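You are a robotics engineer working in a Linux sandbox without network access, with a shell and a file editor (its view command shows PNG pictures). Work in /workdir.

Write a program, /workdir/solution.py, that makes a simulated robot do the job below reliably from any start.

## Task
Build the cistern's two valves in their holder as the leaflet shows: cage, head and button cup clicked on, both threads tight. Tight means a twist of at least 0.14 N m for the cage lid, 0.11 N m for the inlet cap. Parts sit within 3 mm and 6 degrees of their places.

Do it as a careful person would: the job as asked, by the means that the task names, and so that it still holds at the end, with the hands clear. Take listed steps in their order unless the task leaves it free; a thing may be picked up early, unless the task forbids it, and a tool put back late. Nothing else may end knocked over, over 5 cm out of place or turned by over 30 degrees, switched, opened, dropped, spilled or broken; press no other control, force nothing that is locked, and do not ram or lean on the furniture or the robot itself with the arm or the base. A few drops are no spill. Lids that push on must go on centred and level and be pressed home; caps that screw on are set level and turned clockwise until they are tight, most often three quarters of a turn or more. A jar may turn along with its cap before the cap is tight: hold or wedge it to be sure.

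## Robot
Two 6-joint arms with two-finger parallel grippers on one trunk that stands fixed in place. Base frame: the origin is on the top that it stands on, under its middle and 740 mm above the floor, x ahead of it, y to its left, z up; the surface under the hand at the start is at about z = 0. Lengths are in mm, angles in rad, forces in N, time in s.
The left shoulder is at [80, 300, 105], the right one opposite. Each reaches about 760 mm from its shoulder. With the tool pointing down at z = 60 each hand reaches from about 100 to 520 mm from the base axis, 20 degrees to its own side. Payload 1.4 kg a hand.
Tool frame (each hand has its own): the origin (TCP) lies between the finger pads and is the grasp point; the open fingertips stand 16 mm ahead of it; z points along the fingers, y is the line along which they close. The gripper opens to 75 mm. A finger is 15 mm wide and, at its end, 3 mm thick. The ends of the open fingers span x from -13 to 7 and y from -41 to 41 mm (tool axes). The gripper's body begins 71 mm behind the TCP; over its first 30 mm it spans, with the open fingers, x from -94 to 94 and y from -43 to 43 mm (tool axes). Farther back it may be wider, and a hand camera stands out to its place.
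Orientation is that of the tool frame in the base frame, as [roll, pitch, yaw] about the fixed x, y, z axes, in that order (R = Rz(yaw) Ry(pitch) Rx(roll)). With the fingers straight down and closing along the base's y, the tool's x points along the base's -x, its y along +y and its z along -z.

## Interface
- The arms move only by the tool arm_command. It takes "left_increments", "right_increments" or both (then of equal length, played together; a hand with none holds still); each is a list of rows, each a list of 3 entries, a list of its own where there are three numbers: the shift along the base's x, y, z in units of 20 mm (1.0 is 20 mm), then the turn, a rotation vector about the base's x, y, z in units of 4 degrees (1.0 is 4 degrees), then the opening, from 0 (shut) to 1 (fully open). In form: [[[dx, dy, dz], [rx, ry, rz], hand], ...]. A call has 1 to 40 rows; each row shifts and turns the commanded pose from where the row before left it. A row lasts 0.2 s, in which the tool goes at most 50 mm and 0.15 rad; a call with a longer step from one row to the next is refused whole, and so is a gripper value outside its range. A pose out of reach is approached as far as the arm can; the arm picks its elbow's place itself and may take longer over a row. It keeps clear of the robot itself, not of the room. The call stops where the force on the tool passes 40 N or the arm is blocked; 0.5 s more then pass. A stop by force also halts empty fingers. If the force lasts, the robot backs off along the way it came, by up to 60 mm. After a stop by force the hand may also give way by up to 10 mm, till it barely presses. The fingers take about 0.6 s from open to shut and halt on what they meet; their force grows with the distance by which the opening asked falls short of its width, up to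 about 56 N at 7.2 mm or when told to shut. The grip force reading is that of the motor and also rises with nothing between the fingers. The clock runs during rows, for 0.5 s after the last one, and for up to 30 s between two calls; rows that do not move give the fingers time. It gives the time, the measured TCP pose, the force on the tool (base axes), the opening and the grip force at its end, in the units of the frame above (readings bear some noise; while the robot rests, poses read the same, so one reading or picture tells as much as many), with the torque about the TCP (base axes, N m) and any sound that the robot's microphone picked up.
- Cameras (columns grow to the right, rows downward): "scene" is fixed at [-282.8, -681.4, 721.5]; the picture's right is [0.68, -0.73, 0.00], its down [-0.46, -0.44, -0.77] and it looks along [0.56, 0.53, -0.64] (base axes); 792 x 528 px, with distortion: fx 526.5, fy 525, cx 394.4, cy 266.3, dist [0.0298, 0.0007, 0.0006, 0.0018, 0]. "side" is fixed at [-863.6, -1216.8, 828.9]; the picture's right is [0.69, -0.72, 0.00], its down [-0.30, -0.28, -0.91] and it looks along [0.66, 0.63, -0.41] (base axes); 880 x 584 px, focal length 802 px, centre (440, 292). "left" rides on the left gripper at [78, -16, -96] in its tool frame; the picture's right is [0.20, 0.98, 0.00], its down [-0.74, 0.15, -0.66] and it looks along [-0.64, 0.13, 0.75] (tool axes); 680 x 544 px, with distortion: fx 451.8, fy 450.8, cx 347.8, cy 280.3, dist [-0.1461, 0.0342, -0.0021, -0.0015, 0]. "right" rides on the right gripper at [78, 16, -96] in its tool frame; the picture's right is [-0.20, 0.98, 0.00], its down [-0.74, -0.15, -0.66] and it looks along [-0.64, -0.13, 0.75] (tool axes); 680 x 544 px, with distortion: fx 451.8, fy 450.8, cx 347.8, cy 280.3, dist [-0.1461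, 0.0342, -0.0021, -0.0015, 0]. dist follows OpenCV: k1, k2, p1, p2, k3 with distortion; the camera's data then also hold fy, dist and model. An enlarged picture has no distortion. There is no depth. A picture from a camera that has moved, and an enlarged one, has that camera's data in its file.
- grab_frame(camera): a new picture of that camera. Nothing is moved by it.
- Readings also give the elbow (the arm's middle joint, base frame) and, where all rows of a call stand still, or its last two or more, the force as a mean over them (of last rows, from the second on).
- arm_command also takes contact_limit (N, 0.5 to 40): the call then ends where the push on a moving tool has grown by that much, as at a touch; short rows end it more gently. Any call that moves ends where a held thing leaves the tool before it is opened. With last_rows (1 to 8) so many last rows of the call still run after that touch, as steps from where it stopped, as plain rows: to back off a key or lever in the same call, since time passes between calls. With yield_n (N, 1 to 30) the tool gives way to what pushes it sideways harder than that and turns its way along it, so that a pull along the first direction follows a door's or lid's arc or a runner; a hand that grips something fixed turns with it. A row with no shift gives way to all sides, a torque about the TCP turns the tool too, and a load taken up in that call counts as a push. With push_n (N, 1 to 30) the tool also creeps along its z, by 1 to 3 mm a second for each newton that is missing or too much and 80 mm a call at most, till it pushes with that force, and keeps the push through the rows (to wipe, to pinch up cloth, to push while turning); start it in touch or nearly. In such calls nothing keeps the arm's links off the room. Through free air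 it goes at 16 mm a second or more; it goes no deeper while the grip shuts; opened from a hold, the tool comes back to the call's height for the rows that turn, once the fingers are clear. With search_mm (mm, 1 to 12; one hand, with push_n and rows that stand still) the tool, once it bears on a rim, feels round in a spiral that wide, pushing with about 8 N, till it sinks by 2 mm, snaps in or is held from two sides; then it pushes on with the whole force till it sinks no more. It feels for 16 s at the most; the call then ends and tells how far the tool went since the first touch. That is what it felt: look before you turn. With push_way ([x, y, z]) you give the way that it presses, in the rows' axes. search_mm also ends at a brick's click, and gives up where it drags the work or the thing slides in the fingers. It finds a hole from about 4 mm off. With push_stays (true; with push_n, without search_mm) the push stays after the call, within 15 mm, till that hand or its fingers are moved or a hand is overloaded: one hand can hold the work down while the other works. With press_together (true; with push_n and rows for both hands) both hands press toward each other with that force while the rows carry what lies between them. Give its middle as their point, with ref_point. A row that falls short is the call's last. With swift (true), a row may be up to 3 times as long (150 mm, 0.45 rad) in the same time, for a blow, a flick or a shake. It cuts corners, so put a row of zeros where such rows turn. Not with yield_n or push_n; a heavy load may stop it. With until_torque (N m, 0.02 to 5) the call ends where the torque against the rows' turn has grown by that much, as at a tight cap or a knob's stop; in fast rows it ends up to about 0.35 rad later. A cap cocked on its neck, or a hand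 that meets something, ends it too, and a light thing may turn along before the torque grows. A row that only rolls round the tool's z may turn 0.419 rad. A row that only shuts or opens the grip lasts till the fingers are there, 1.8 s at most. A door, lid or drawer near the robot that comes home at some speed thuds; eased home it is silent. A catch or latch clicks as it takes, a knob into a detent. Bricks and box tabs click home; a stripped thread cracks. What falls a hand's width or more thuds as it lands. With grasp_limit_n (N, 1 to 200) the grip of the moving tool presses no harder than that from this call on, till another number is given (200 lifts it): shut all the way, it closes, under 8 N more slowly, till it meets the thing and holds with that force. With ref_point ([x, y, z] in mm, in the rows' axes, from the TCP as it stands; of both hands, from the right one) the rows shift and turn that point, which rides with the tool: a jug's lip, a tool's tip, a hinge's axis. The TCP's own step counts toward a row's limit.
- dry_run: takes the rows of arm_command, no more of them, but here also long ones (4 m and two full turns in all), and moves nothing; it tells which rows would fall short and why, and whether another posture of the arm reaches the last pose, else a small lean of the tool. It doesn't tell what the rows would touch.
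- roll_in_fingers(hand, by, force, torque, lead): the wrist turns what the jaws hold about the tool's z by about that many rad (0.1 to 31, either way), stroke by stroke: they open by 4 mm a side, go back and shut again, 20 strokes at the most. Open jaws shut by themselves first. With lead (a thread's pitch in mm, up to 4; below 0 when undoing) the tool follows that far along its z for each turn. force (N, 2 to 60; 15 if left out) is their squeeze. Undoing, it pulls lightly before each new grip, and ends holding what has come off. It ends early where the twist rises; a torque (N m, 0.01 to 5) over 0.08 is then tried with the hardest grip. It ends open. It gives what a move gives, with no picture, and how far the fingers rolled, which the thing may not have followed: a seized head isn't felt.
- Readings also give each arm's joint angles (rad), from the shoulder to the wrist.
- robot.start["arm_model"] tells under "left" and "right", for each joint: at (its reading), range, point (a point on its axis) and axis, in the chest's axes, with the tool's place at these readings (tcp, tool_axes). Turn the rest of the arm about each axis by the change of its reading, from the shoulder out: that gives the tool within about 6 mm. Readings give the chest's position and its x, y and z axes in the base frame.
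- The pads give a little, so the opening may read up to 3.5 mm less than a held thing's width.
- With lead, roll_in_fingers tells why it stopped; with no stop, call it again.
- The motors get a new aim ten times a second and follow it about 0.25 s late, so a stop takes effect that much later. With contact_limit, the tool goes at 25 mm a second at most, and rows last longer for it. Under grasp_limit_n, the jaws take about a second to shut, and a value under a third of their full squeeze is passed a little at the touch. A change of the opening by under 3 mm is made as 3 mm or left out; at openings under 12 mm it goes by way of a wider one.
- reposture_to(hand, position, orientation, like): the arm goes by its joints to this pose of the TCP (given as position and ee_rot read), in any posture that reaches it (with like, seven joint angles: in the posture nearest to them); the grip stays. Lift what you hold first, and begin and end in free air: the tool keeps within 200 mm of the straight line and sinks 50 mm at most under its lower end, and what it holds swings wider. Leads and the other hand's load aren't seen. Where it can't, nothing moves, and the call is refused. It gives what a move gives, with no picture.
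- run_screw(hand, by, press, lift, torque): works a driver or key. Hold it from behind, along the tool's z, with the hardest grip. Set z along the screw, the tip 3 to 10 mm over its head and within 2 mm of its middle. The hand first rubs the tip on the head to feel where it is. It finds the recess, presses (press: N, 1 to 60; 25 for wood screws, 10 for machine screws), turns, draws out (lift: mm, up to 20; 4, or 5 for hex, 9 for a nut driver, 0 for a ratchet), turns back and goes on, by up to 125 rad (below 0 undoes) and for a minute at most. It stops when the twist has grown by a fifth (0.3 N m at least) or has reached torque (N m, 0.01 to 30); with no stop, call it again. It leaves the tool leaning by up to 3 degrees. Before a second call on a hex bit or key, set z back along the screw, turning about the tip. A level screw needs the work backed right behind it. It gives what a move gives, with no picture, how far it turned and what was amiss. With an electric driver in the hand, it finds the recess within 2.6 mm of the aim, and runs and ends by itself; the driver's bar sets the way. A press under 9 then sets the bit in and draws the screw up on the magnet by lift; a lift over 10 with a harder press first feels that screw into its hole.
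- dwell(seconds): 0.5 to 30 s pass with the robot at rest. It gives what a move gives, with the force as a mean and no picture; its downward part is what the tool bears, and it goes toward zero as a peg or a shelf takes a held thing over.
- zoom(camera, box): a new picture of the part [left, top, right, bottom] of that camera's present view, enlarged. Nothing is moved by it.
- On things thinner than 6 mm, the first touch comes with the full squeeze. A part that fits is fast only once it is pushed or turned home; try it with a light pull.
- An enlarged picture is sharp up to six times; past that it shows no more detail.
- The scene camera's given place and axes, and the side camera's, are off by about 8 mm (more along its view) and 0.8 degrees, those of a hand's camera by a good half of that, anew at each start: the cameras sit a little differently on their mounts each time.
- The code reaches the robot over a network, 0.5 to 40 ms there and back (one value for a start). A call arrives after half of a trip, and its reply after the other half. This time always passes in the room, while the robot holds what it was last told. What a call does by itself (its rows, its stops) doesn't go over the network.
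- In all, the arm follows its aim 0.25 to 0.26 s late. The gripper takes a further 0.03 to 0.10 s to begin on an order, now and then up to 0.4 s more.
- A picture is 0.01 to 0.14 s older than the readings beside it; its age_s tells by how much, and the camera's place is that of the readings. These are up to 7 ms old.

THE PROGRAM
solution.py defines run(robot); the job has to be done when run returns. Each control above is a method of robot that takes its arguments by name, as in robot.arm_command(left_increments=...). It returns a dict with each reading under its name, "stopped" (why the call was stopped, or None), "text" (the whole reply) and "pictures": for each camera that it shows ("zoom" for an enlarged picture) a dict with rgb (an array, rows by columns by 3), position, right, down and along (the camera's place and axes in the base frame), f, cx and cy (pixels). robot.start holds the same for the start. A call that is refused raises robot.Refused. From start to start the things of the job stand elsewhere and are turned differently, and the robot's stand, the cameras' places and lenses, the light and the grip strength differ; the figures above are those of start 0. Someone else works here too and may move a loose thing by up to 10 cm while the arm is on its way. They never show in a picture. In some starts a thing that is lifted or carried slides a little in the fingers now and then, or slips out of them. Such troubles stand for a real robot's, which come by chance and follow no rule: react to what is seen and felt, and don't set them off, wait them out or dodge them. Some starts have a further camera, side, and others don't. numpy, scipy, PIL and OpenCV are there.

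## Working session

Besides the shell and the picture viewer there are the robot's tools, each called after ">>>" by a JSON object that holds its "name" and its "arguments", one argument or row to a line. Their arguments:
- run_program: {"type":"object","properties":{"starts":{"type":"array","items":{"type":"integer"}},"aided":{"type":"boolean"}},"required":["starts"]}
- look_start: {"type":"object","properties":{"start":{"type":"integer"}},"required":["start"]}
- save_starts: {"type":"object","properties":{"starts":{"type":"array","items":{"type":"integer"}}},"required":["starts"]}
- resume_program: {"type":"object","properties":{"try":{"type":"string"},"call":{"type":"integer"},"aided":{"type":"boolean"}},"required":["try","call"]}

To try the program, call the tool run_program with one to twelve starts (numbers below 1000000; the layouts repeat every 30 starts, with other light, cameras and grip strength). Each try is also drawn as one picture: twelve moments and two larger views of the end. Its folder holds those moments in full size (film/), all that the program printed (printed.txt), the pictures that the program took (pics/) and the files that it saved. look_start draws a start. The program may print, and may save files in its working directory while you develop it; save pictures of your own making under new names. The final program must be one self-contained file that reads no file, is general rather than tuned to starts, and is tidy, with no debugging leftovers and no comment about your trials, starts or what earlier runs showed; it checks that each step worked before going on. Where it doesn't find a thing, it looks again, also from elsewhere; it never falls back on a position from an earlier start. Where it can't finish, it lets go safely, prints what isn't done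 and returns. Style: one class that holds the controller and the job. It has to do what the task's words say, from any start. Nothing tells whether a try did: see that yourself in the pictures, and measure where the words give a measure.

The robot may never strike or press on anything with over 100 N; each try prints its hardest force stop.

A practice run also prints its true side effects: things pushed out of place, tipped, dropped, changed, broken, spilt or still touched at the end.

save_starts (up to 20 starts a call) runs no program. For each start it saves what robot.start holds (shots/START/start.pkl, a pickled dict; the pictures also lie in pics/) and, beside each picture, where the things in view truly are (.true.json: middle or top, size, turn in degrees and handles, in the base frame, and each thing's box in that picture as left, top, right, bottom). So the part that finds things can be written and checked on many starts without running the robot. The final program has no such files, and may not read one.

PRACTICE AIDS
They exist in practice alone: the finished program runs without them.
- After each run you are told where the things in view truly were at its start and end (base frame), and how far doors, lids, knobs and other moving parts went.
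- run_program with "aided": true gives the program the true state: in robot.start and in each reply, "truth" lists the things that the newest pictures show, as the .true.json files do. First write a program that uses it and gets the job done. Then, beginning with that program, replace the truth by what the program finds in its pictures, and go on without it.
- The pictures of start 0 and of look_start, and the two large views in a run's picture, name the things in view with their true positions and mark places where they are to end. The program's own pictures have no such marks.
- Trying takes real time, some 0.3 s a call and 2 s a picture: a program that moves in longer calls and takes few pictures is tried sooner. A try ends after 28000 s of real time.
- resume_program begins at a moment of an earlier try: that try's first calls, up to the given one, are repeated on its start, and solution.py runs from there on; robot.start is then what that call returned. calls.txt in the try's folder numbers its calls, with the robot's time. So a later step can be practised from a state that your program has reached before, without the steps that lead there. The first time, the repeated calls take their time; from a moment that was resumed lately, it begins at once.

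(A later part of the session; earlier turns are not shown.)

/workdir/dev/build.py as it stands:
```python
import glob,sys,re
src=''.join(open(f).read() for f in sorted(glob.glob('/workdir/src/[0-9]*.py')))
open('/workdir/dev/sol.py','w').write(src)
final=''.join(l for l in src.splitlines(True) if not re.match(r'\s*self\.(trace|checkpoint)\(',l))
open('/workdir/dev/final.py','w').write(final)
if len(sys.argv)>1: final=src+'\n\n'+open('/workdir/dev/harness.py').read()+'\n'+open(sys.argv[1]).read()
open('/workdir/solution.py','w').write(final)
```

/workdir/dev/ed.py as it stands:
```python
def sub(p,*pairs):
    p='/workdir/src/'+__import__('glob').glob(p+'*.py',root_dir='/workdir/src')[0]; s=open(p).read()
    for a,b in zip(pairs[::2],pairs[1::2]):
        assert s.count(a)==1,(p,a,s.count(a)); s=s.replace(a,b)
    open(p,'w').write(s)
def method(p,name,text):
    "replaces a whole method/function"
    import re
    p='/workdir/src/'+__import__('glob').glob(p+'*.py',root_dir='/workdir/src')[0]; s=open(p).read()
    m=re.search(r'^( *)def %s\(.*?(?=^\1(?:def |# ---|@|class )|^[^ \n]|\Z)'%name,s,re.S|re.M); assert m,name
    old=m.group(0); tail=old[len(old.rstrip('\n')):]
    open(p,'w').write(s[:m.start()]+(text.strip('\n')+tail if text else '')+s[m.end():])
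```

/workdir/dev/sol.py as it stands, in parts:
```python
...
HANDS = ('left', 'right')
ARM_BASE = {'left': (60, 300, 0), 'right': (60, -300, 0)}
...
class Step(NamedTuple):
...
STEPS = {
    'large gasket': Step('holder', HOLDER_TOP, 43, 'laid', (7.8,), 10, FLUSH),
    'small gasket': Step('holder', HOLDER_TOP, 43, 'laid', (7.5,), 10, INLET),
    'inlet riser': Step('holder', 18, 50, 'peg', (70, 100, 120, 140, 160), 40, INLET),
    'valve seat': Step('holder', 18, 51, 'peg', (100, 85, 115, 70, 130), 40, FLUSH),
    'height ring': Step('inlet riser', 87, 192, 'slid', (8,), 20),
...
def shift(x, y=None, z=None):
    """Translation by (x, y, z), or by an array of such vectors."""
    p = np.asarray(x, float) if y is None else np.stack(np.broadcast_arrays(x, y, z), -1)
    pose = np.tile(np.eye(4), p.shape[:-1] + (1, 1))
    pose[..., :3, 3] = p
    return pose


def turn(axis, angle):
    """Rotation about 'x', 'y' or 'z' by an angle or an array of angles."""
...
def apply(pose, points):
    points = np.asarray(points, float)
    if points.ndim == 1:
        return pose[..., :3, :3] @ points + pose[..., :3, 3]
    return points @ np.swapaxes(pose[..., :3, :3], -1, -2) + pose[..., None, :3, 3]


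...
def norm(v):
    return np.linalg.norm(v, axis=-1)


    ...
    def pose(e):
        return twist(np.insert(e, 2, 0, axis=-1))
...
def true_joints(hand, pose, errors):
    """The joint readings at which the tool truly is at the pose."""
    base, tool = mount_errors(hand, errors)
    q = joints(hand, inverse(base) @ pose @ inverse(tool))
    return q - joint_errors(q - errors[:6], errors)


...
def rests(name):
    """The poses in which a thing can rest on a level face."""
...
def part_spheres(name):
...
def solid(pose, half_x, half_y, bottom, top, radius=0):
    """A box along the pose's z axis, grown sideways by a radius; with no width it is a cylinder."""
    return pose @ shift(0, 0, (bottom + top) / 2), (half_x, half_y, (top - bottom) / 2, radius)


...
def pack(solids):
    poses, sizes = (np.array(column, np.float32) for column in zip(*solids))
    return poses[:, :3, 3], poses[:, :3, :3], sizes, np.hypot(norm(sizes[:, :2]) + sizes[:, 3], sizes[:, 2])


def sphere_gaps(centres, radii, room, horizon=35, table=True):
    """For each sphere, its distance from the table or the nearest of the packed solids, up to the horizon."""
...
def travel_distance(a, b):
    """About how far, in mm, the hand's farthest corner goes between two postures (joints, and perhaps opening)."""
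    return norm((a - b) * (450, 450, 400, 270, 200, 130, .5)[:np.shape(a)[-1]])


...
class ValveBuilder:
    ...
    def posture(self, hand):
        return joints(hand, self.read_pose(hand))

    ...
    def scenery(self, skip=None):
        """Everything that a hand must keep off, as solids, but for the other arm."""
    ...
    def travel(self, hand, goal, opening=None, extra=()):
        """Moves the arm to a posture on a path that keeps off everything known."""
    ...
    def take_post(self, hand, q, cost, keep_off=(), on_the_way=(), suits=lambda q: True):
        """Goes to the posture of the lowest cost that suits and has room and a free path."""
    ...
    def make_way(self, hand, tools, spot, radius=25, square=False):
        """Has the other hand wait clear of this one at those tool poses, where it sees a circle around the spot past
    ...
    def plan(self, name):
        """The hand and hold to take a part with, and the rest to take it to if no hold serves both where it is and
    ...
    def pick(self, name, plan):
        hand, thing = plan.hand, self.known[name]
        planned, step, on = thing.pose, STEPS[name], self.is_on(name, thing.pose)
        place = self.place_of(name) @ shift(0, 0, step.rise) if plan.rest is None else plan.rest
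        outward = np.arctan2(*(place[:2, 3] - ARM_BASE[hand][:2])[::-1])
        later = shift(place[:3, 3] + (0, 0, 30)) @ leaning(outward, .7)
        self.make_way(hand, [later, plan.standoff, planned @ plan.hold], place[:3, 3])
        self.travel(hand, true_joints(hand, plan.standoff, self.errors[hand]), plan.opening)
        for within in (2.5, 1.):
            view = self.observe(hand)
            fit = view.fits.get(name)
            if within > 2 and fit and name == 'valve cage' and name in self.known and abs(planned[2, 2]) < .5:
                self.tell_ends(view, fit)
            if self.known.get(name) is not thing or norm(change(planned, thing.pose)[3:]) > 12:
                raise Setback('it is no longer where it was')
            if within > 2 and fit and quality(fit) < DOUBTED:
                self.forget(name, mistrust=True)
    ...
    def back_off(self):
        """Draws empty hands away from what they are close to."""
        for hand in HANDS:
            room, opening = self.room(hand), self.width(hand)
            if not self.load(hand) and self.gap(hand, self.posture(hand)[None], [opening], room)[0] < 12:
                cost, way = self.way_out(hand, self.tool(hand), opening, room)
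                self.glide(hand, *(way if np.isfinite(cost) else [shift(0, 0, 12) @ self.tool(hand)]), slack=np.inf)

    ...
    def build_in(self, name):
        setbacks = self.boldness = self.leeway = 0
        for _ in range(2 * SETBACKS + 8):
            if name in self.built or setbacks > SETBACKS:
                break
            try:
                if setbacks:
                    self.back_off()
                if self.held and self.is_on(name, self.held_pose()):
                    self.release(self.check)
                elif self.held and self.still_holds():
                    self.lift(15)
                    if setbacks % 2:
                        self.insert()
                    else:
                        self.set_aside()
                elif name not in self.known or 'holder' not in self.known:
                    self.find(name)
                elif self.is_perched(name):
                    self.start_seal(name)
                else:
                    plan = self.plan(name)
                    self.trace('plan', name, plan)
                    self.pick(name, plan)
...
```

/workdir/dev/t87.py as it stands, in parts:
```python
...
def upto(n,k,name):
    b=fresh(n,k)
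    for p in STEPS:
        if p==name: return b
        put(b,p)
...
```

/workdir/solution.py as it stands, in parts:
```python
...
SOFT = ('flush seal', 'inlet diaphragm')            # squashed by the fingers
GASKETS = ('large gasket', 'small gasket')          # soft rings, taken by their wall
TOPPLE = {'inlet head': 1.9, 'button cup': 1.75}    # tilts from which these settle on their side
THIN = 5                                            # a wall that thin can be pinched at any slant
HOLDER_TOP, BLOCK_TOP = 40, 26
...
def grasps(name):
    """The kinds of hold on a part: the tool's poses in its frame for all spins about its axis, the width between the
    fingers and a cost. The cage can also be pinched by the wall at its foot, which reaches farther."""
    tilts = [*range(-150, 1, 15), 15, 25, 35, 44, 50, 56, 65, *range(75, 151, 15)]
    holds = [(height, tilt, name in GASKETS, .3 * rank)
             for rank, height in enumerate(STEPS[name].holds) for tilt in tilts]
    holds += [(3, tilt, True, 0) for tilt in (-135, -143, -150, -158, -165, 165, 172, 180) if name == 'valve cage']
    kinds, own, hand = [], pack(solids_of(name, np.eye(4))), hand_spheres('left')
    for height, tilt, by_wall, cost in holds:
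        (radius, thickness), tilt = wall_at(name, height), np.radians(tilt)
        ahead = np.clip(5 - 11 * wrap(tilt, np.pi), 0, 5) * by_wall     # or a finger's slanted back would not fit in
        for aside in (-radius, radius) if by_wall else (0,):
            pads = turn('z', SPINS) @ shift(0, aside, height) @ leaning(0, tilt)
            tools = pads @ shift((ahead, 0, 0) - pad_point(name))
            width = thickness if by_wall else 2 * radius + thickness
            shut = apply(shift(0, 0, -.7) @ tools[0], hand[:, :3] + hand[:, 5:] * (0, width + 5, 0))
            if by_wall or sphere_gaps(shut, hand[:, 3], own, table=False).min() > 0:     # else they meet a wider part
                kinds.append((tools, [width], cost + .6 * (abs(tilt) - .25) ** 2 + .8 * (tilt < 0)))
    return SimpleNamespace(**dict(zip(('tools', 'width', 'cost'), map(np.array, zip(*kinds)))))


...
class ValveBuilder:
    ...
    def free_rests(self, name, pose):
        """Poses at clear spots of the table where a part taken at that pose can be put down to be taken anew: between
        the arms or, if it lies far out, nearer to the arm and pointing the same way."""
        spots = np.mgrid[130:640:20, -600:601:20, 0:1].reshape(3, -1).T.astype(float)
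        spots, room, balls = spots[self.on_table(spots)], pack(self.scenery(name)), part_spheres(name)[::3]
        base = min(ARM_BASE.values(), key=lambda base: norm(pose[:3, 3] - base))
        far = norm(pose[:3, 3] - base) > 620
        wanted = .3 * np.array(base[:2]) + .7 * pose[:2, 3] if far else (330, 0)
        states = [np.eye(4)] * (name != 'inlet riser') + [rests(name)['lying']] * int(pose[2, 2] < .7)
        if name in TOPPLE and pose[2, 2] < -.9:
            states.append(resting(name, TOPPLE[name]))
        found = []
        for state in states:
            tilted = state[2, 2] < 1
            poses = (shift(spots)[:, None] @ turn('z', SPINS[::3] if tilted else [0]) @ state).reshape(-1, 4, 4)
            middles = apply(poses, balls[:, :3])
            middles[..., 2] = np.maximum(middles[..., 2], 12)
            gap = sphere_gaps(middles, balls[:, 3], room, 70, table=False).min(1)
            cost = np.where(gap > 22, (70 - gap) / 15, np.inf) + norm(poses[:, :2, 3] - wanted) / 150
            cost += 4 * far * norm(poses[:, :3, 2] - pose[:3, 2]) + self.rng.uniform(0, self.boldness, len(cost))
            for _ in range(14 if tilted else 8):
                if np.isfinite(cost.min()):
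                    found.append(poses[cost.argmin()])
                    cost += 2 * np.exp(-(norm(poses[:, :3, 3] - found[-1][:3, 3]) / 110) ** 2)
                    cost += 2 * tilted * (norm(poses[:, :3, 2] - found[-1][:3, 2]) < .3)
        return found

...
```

View /workdir/pics/m1.png

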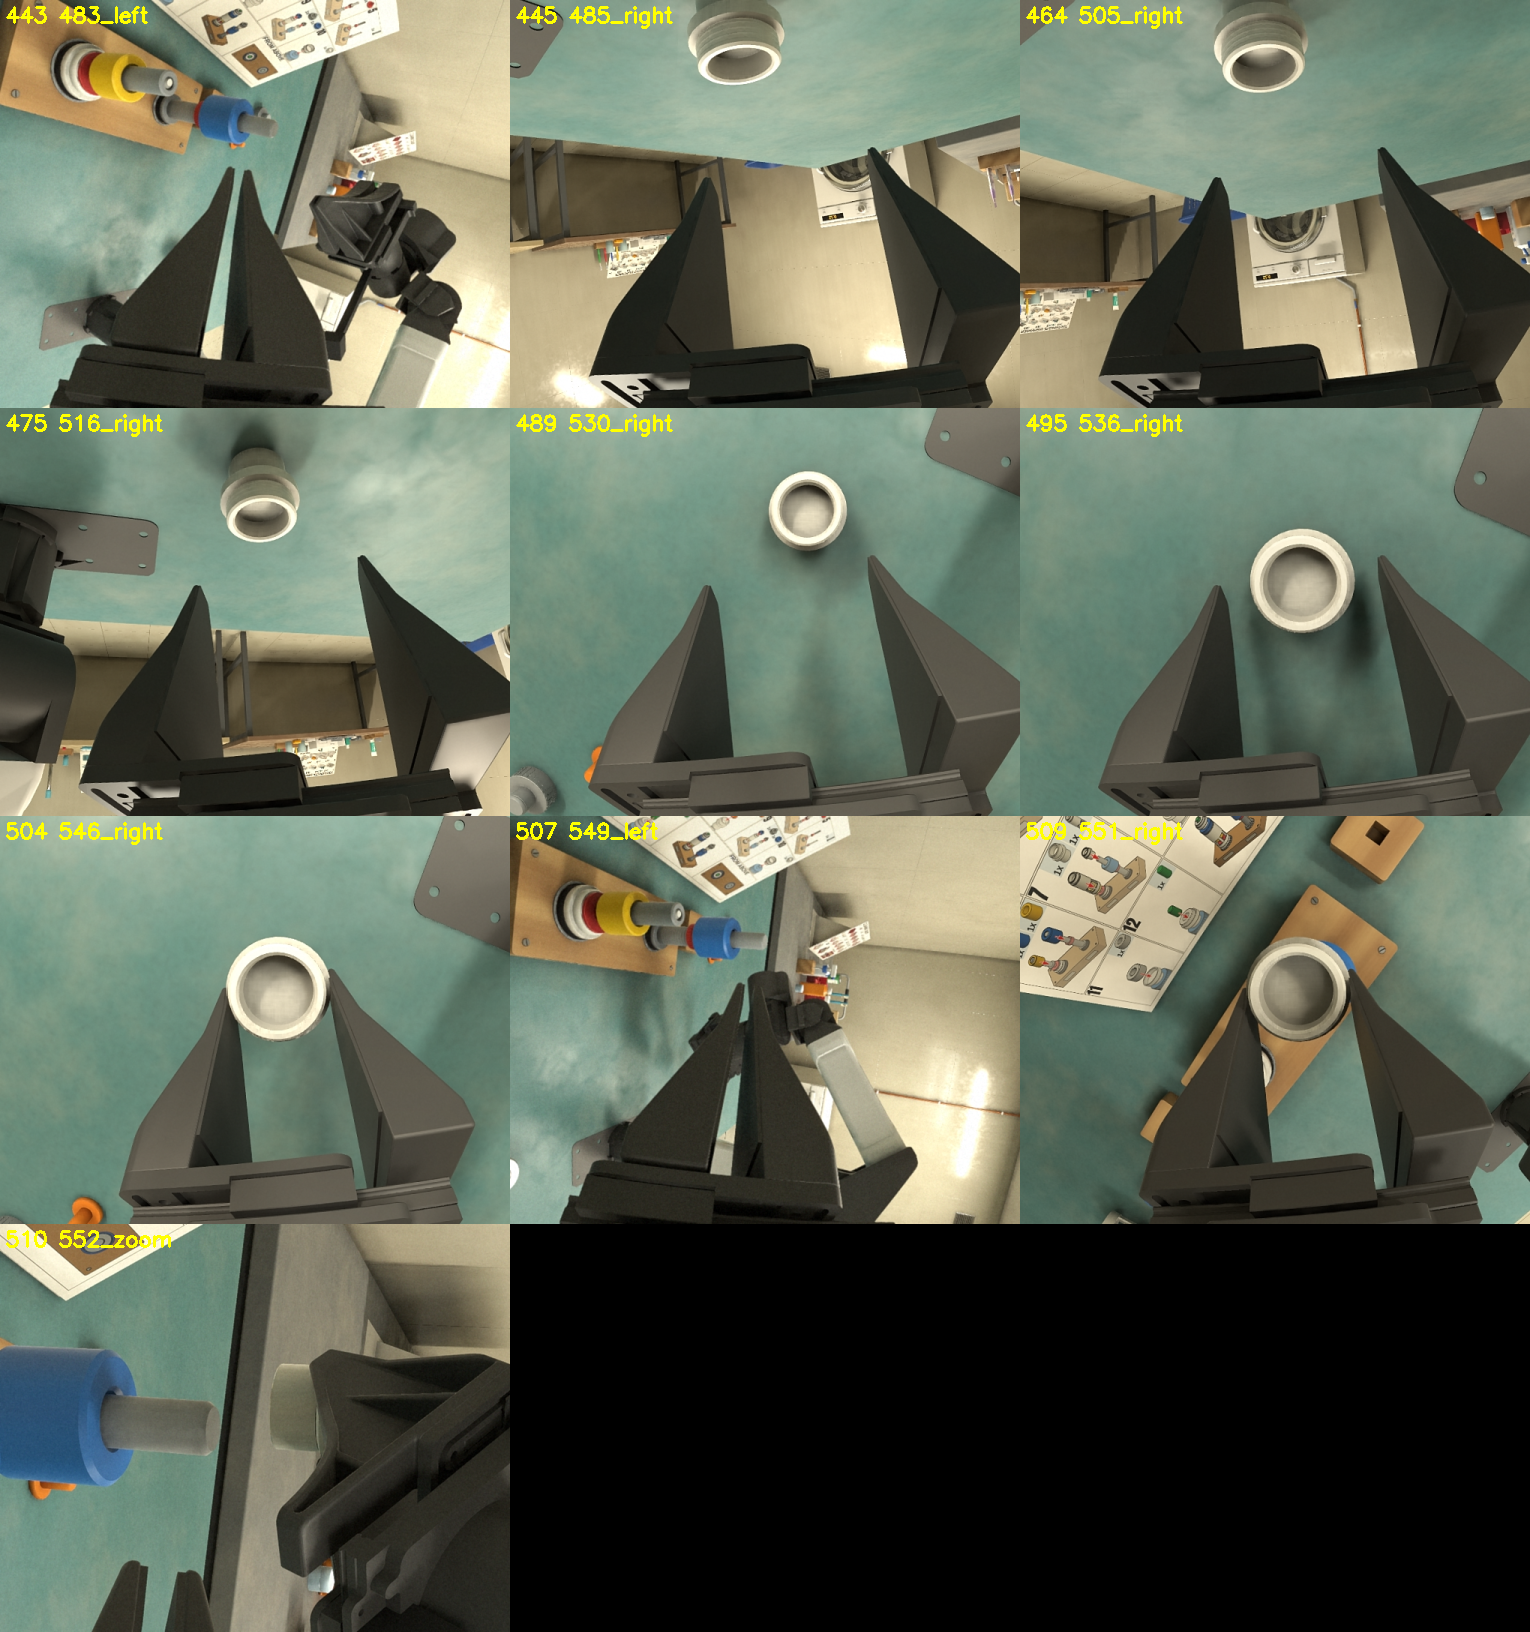

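```bash
cd /workdir/dev; export OMP_NUM_THREADS=1; python - <<'EOF'
from ed import *
sub('7',"""        self.make_way(hand, [later, plan.standoff, planned @ plan.hold], place[:3, 3])
        self.travel(hand, true_joints(hand, plan.standoff, self.errors[hand]), plan.opening)
""","""        self.shunned[hand].append(true_joints(hand, planned @ plan.hold, self.errors[hand]))    # unless it gets there
        self.make_way(hand, [later, plan.standoff, planned @ plan.hold], place[:3, 3])
        self.travel(hand, true_joints(hand, plan.standoff, self.errors[hand]), plan.opening)
        self.shunned[hand].pop()
""",
"""        self.back_off()
        for hand in HANDS:
            pool = self.viewpoints[hand]
            home = np.add(ARM_BASE[hand], (200, 0, 350))
            cost = norm(pool.cameras[:, :3, 3] - home) + travel_distance(pool.q, self.posture(hand)) / 5
            self.take_post(hand, pool.q, cost)
""","""        self.back_off()
        around = [solid(self.known[name].pose, 0, 0, -100, 150, 110) for name in self.built]
        for hand in HANDS:
            pool = self.viewpoints[hand]
            home = np.add(ARM_BASE[hand], (200, 0, 350))
            cost = norm(pool.cameras[:, :3, 3] - home) + travel_distance(pool.q, self.posture(hand)) / 5
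            with suppress(Setback):
                self.take_post(hand, pool.q, cost, around)
""")
EOF
python build.py; grep -n "^def rests" -B22 -A22 sol.py; cat > t93.py <<'EOF'
"chains of plans for parts that lie any way up"
from t87 import *
rng=np.random.default_rng(1)
for name in list(STEPS)[int(sys.argv[1])::2]:
  for state,rest in rests(name).items():
    if state=='upright': continue
    res=[]
    while len(res)<5:
        n=int(rng.integers(30)); b=upto(n,0,name); t=b.known[name]
        c=b.known['holder'].pose[:3,3]*(1,1,0)+(rng.uniform(-250,0),rng.uniform(-300,300),0); pose=shift(c)@turn('z',rng.uniform(0,7))@rest
        balls=part_spheres(name); mid=apply(pose,balls[:,:3]); mid[:,2]=np.maximum(mid[:,2],8)
        if sphere_gaps(mid,balls[:,3],pack(b.scenery(name)),table=False).min()<15 or min(norm((c-x)[:2]) for x in ARM_BASE.values())<130: continue
        t.pose=pose; s=''
        for i in range(7):
            try: p=b.plan(name)
            except Setback: s+='x'; continue
            if p.rest is None: s+='!'; break
            t.pose=p.rest; s+='U' if p.rest[2,2]>.99 else 'L'
        res.append(s)
    print(name,'|',state,'%.2f'%rest[2,2],res,flush=True)
EOF
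(timeout 560 python t93.py 0 > /tmp/a0.txt 2>&1 &); timeout 560 python t93.py 1 > /tmp/a1.txt 2>&1; sleep 10; cat /tmp/a0.txt /tmp/a1.txt
```

```text
444-@lru_cache(None)
445-def template(name, azimuth, polar):
446-    """Points just inside and just outside a thing's silhouette, for a direction of view given in degrees."""
447-    model = shape(name)
448-    sight = apply(turn('z', np.radians(azimuth)) @ turn('y', np.radians(polar)), (0, 0, 1))
449-    points, normals, rim = outline(name, model.middle + (350 + model.radius) * sight)
450-    inside = points[~rim] if model.colour != 'wood' else points[rim] * (.5, .5, 1)
451-    gap = 5 if model.colour == 'wood' else 2.2
452-    inside, outside = np.vstack([points[rim] - gap * normals[rim], inside[::3]]), points[rim] + gap * normals[rim]
453-    if model.colour == 'chrome':            # its sides mirror the table
454-        inside = inside[inside[:, 2] > min(model.height - 5, inside[:, 2].max() - 1)]
455-    return np.array([p[np.linspace(0, len(p) - 1, 32).astype(int)] for p in (inside, outside)]).reshape(-1, 3)
456-
457-
458-def resting(name, tilt):
459-    """A part tilted on a level face, its middle over the origin."""
460-    rim = np.array(PARTS[name][1] + [(PEGS.get(name, 0), 0 if name in PEGS else shape(name).height / 2)], float)
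461-    pose = turn('y', tilt) @ shift(-shape(name).middle)
462-    return shift(0, 0, -apply(pose, np.insert(rim, 1, 0, 1))[:, 2].min()) @ pose
463-
464-
465-@lru_cache(None)
466:def rests(name):
467-    """The poses in which a thing can rest on a level face."""
468-    if name not in PARTS:
469-        return {'upright': np.eye(4)}
470-    tubes, tilts = shape(name).tubes, np.radians(np.arange(30, 156))
471-    bottom, top, inner, outer = np.r_[tubes, [[0, PEG_LENGTH, 0, PEGS.get(name, 0) * 1.13]]].T
472-    centre = np.average((bottom + top) / 2, weights=(top - bottom) * (outer ** 2 - inner ** 2))
473-    high = [apply(resting(name, tilt), (0, 0, centre))[2] for tilt in tilts]
474-    lows = sorted((i for i in range(1, len(tilts) - 1) if high[i - 1] > high[i] <= high[i + 1]), key=high.__getitem__)
475-    states = {'upright': 0, **dict(zip(('lying', 'leaning'), tilts[lows]))}
476-    if name not in PEGS and not np.allclose(tubes[:, 2:], tubes[::-1, 2:]):
477-        states['upside down'] = np.pi
478-    return {label: resting(name, tilt) for label, tilt in states.items()}
479-
480-
481-def may_lean(name, pose):
482-    """Is a loose thing's tilt uncertain? Even upright, a part on a narrow peg may lean on something."""
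483-    return abs(pose[2, 2]) < .99 or name in PEGS
484-
485-
486-# ---------------------------------------------------------------- pictures
487-
488-@lru_cache(None)
large gasket | lying 0.00 ['x!', '!', '!', '!', '!']
inlet riser | lying -0.05 ['!', '!', 'L!', '!', '!']
height ring | lying 0.00 ['!', '!', '!', '!', '!']
lift tube | lying -0.07 ['!', '!', '!', '!', '!']
lift tube | upside down -1.00 ['L!', 'L!', 'L!', 'L!', 'L!']
flush float | lying 0.00 ['!', '!', '!', '!', '!']
valve cage | lying 0.00 ['!', '!', '!', '!', 'L!']
valve cage | upside down -1.00 ['L!', 'L!', 'L!', 'L!', 'L!']
inlet cap | lying -0.64 ['!', 'L!', '!', '!', '!']
inlet cap | leaning 0.00 ['!', '!', '!', '!', '!']
inlet cap | upside down -1.00 ['L!', 'L!', 'L!', 'L!', 'L!']
button cup | lying 0.52 ['!', '!', '!', '!', '!']
button cup | leaning 0.00 ['!', '!', '!', '!', '!']
button cup | upside down -1.00 ['LL!', 'L!', 'L!', 'LL!', 'L!']
half flush stud | lying 0.00 ['!', '!', '!', 'L!', 'L!']
small gasket | lying 0.00 ['!', 'xx!', 'xxxxxxx', 'LLLLLLL', '!']
valve seat | lying -0.19 ['!', '!', 'L!', '!', 'U!']
valve seat | leaning 0.00 ['!', 'U!', 'L!', '!', '!']
flush seal | lying -0.69 ['xxxxxxx', 'xL!', 'xxxxxxx', 'x!', 'xLxxxxx']
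flush seal | upside down -1.00 ['xxxxxxx', 'xxxxxxx', 'xxxxxxx', 'xxxxxxx', 'xxxxxxx']
inlet float | lying 0.00 ['!', '!', '!', '!', '!']
inlet head | lying 0.24 ['!', '!', '!', '!', '!']
inlet head | upside down -1.00 ['L!', 'L!', 'L!', 'L!', 'L!']
inlet diaphragm | lying -0.33 ['!', 'L!', '!', '!', '!']
inlet diaphragm | upside down -1.00 ['xxxxxxx', 'xxxxxxx', 'xxxxxxx', 'xxxxxxx', 'xxxxxxx']
cage lid | lying 0.00 ['!', '!', '!', '!', '!']
cage lid | upside down -1.00 ['L!', 'L!', 'L!', 'L!', 'L!']
full flush ring | lying 0.00 ['!', '!', '!', '!', '!']
```

```bash
cd /workdir/dev; export OMP_NUM_THREADS=1; python - <<'EOF'
from ed import *
sub('3',"""    kinds, own, hand = [],""","""    holds += [(2, tilt, False, 6) for tilt in tilts if abs(tilt) > 100 and name in SOFT]
    kinds, own, hand = [],""",
"""fingers and a cost. The cage can also be pinched by the wall at its foot, which reaches farther.\"\"\"""",
"""fingers and a cost. The cage can also be pinched by the wall at its foot, which reaches farther, and a soft part
    that lies on its head by the rim of its flange.\"\"\"""")
sub('1',"""TOPPLE = {'inlet head': 1.9, 'button cup': 1.75}    # tilts from which these settle on their side
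""","""TOPPLE = {'inlet head': 1.9, 'button cup': 1.75, 'flush seal': 1.1}     # let go at that tilt, these tip further upright
""")
sub('6',"if name in TOPPLE and pose[2, 2] < -.9:","if name in TOPPLE and pose[2, 2] < -.6:")
EOF
python build.py; awk 'length>120' ../solution.py; sed -i "s/^for name in list(STEPS)\[int(sys.argv\[1\])::2\]:/for name in list(STEPS)[int(sys.argv[1])::2] if sys.argv[1].isdigit() else sys.argv[1:]:/; s/len(res)<5/len(res)<12/" t93.py; timeout 500 python t93.py 'flush seal' 'inlet diaphragm'; cat harness.py e_job.py e_gasket.py
```

```text
flush seal | lying -0.69 ['L!', 'LL!', 'L!', 'LL!', 'L!', 'L!', 'L!', 'L!', 'L!', 'L!', 'L!', 'LL!']
flush seal | upside down -1.00 ['L!', 'L!', 'L!', 'L!', 'L!', 'L!', 'LL!', 'LL!', 'L!', 'L!', 'L!', 'L!']
inlet diaphragm | lying -0.33 ['!', '!', '!', '!', '!', '!', 'L!', 'L!', 'L!', '!', '!', 'L!']
inlet diaphragm | upside down -1.00 ['L!', 'L!', 'L!', 'L!', 'L!', 'L!', 'L!', 'L!', 'L!', 'L!', 'LL!', 'L!']
import pickle, time, os, sys, traceback
np.set_printoptions(precision=2, suppress=True, linewidth=220)
def fmt(x):
    if isinstance(x,SimpleNamespace) and hasattr(x,'hold'):
        return 'cost %.1f %s h%.0f t%.0f open %.0f rest %s'%(x.cost,x.hand,(x.hold@shift(1,0,10))[2,3],np.degrees(np.arctan2(-x.hold[2,0],-x.hold[2,2])),x.opening,None if x.rest is None else (x.rest[:2,3].round(),x.rest[:3,2].round(1)))
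    if isinstance(x,(float,np.floating)): return '%.2f'%x
    if isinstance(x,np.ndarray) and x.shape==(6,): return 'deg%s mm%s'%(np.degrees(x[:3]).round(1),x[3:].round(1))
    if isinstance(x,np.ndarray): return str(x.round(1))
    return str(x)
class Dev(ValveBuilder):
    def __init__(s,robot,state=None):
        s.n=0; s.log=[]; s.f=open('out.txt','w'); os.makedirs('v',exist_ok=True); s.t0=time.process_time(); s.pending=[]
        if state:
            s.fastened=set(); s.twists={}; s.shunned={h:[] for h in HANDS}; s.boldness=0; s.unseen=np.full(len(CELLS),.05); s.hints=[]; s.decoys=[]; s.astray=set()
            for f in state.split(): s.__dict__.update(pickle.load(open(f,'rb')))
            s.robot=SimpleNamespace(start={**robot.start,'pictures':s.pics0},**{k:getattr(robot,k) for k in('arm_command','grab_frame','zoom','dwell','dry_run','Refused','reposture_to')})
        else: super().__init__(robot); s.pics0={h:robot.start['pictures'][h] for h in HANDS}
    def checkpoint(s,tag):
        s.flush(); pickle.dump({k:v for k,v in s.__dict__.items() if k not in('robot','f','log','t0','pending','reading')}|{'reading':{k:v for k,v in s.reading.items() if k!='pictures'}},open('ck_%s.pkl'%tag.replace(' ','_'),'wb')); s.trace('CHECKPOINT',tag,'t%.0f c%.0f'%(s.reading['t'],time.process_time()-s.t0))
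        pickle.dump(s.log,open('log.pkl','wb'))
    def trace(s,*a): print(s.n,*map(fmt,a),file=s.f,flush=True)
    def call(s,control,**k):
        if control=='arm_command': s.flush()
        if len(s.log)>BUDGET: raise KeyError('budget')
        r=super().call(control,**k); s.n+=1
        s.log.append(dict(n=s.n,control=control,args=k,aim={h:s.aim[h].copy() for h in HANDS},lead={h:s.lead[h].copy() for h in HANDS},where=[f.name for f in traceback.extract_stack()[-6:-1]],r={a:b for a,b in r.items() if a not in('pictures','truth')}))
        extra=[l for l in r['text'].split('\n') if not l.startswith(('stops so far','t:','left_','right_','chest','right joints','left joints'))]
        if control=='dry_run' and 'short' in r['text']: s.trace('DRY',re.sub(r'row \d+, [\d, ]+ ','',r['text'])[:110])
        if control=='arm_command' and extra: s.trace('TEXT',' | '.join(extra)[:300])
        return r
    def take_view(s,hand,around=None):
        s.dump(); v=super().take_view(hand,around); v.n=s.n; v.tag=hand[0]+('z' if around is not None else ''); s.pending.append(v); return v
    def flush(s):
        for v in s.pending:
            im=np.uint8(np.clip(v.image,0,255)); txt=[]
            for n,f in getattr(v,'fits',{}).items():
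                if not f: continue
                q=quality(f); col=(255,0,255) if q>=TRACKED else (255,255,0)
                for x,y in f.uv[::2]: cv2.circle(im,(int(x*16),int(y*16)),10,col,-1,cv2.LINE_AA,4)
                cv2.putText(im,'%s %.2f'%(n.split()[-1],q),tuple(np.int32(f.uv.mean(0))),0,.6,col,2); txt.append('%s %.2f'%(n,q))
            cv2.imwrite('v/%04d%s.jpg'%(v.n,v.tag),im[:,:,::-1],[1,85])
        s.pending=[]
    def dump(s):
        os.makedirs('st',exist_ok=True); pickle.dump({k:v for k,v in s.__dict__.items() if k not in('robot','f','log','t0','pending','reading','viewpoints','glimpses','pics0')}|{'reading':{k:v for k,v in s.reading.items() if k!='pictures'}},open('st/%d.pkl'%s.n,'wb'))
    def measure_held(s,watch=None):
        g=s.held.grip; t=super().measure_held(watch); n=s.held.name
        qs=['%s %.2f'%(v.tag,quality(v.fits[n]) if v.fits.get(n) else -1) for v in s.pending[-2:]]
        d=change(g,s.held.grip); o=change(np.eye(4),inverse(s.place_of(n))@t.pose@turn('z',-np.arctan2(*(inverse(s.place_of(n))@t.pose)[[1,0],0])))
        s.trace(' held',*qs,'dg %.1fd %.1f'%(np.degrees(norm(d[:3])),norm(d[3:])),'off %.1fd %.1f %.1f %.1f'%(np.degrees(norm(o[:2])),*o[3:]) if watch is not None else '')
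        return t
    def forget(s,name,mistrust=False): s.trace("forget",name,mistrust); super().forget(name,mistrust)
    def look_round(s): super().look_round(); s.report(); s.checkpoint('survey')
    def build_in(s,name):
        if name not in s.built: super().build_in(name); s.checkpoint(name)
    def report(s):
        s.trace('known','; '.join('%s %d %.2f %s'%(n.split()[-1],t.hits,t.quality,apply(t.pose,shape(n).middle).round().astype(int)) for n,t in s.known.items()),'MISSING',s.missing(),'leaflet',s.leaflet and (s.leaflet.place[:2,3],np.degrees(s.leaflet.place[1,0]).round()))
def guarded(b,f):
    try: f()
    except Exception as e: b.trace(repr(e) if isinstance(e,Setback) else traceback.format_exc()[-700:]); print(repr(e)[:100])
    b.flush(); pickle.dump(b.log,open('log.pkl','wb'))
BUDGET=1700
def run(robot):
    b=Dev(robot); guarded(b,lambda:(b.look_round(),b.build()))
BUDGET=500
def run(robot):
    b=Dev(robot); guarded(b,lambda:(b.look_round(),b.build_in('large gasket'),b.build_in('small gasket')))
```

```bash
cd /workdir; ls; ls dev | head -100; wc -l src/*.py solution.py; diff <(cat solution.py) dev/final_058.py | wc -l; cat dev/build.py; cat dev/e_job.py
```

```text
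dev
pics
runs
shots
sol_046.py
solution.py
src
src_052
src_054
src_057
src_058
src_bak_040
src_bak_044
src_bak_046
start0
__pycache__
arm1.py
arm2.py
ba.py
ba0.pkl
ba1.py
ba2.pkl
ba2.py
ba2cams.pkl
build.py
cr.py
e_body.py
e_dry.py
e_gasket.py
e_job.py
e_res.py
e_seal.py
e_show.py
e_survey.py
e_thr.py
ed.py
exp.py
feed.py
final.py
final_051.py
final_058.py
fing.pkl
fing.py
fr.py
harness.py
hv.py
kin.py
layouts.pkl
lg.py
lq.py
mont.py
mv.py
ov.py
pc.py
prof2.py
prof3.py
refine.py
refine2.py
replay.py
res.sh
seal.py
seal2.py
sm.sh
smoke.py
sol.py
t1.py
t10.py
t11.py
t12.py
t13.py
t14.py
t15.py
t16.py
t17.py
t18.py
t19.py
t2.py
t20.py
t21.py
t3.py
t30.py
t4.py
t40.py
t41.py
t42.py
t43.py
t45.py
t46.py
t47.py
t48.py
t49.py
t5.py
t50.py
t51.py
t52.py
t53.py
t54.py
t55.py
t56.py
t6.py
t7.py
t70.py
t71.py
t72.py
t73.py
t74.py
t75.py
t76.py
t77.py
t78.py
t79.py
t8.py
t80.py
t81.py
t82.py
   342 src/1_base.py
   385 src/2_shapes.py
   219 src/3_more.py
   224 src/4_core.py
   604 src/5_see.py
   187 src/6_plan.py
   545 src/7_act.py
  2493 solution.py
  4999 total
116
import glob,sys,re
src=''.join(open(f).read() for f in sorted(glob.glob('/workdir/src/[0-9]*.py')))
open('/workdir/dev/sol.py','w').write(src)
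final=''.join(l for l in src.splitlines(True) if not re.match(r'\s*self\.(trace|checkpoint)\(',l))
open('/workdir/dev/final.py','w').write(final)
if len(sys.argv)>1: final=src+'\n\n'+open('/workdir/dev/harness.py').read()+'\n'+open(sys.argv[1]).read()
open('/workdir/solution.py','w').write(final)
def run(robot):
    b=Dev(robot); guarded(b,lambda:(b.look_round(),b.build()))
```

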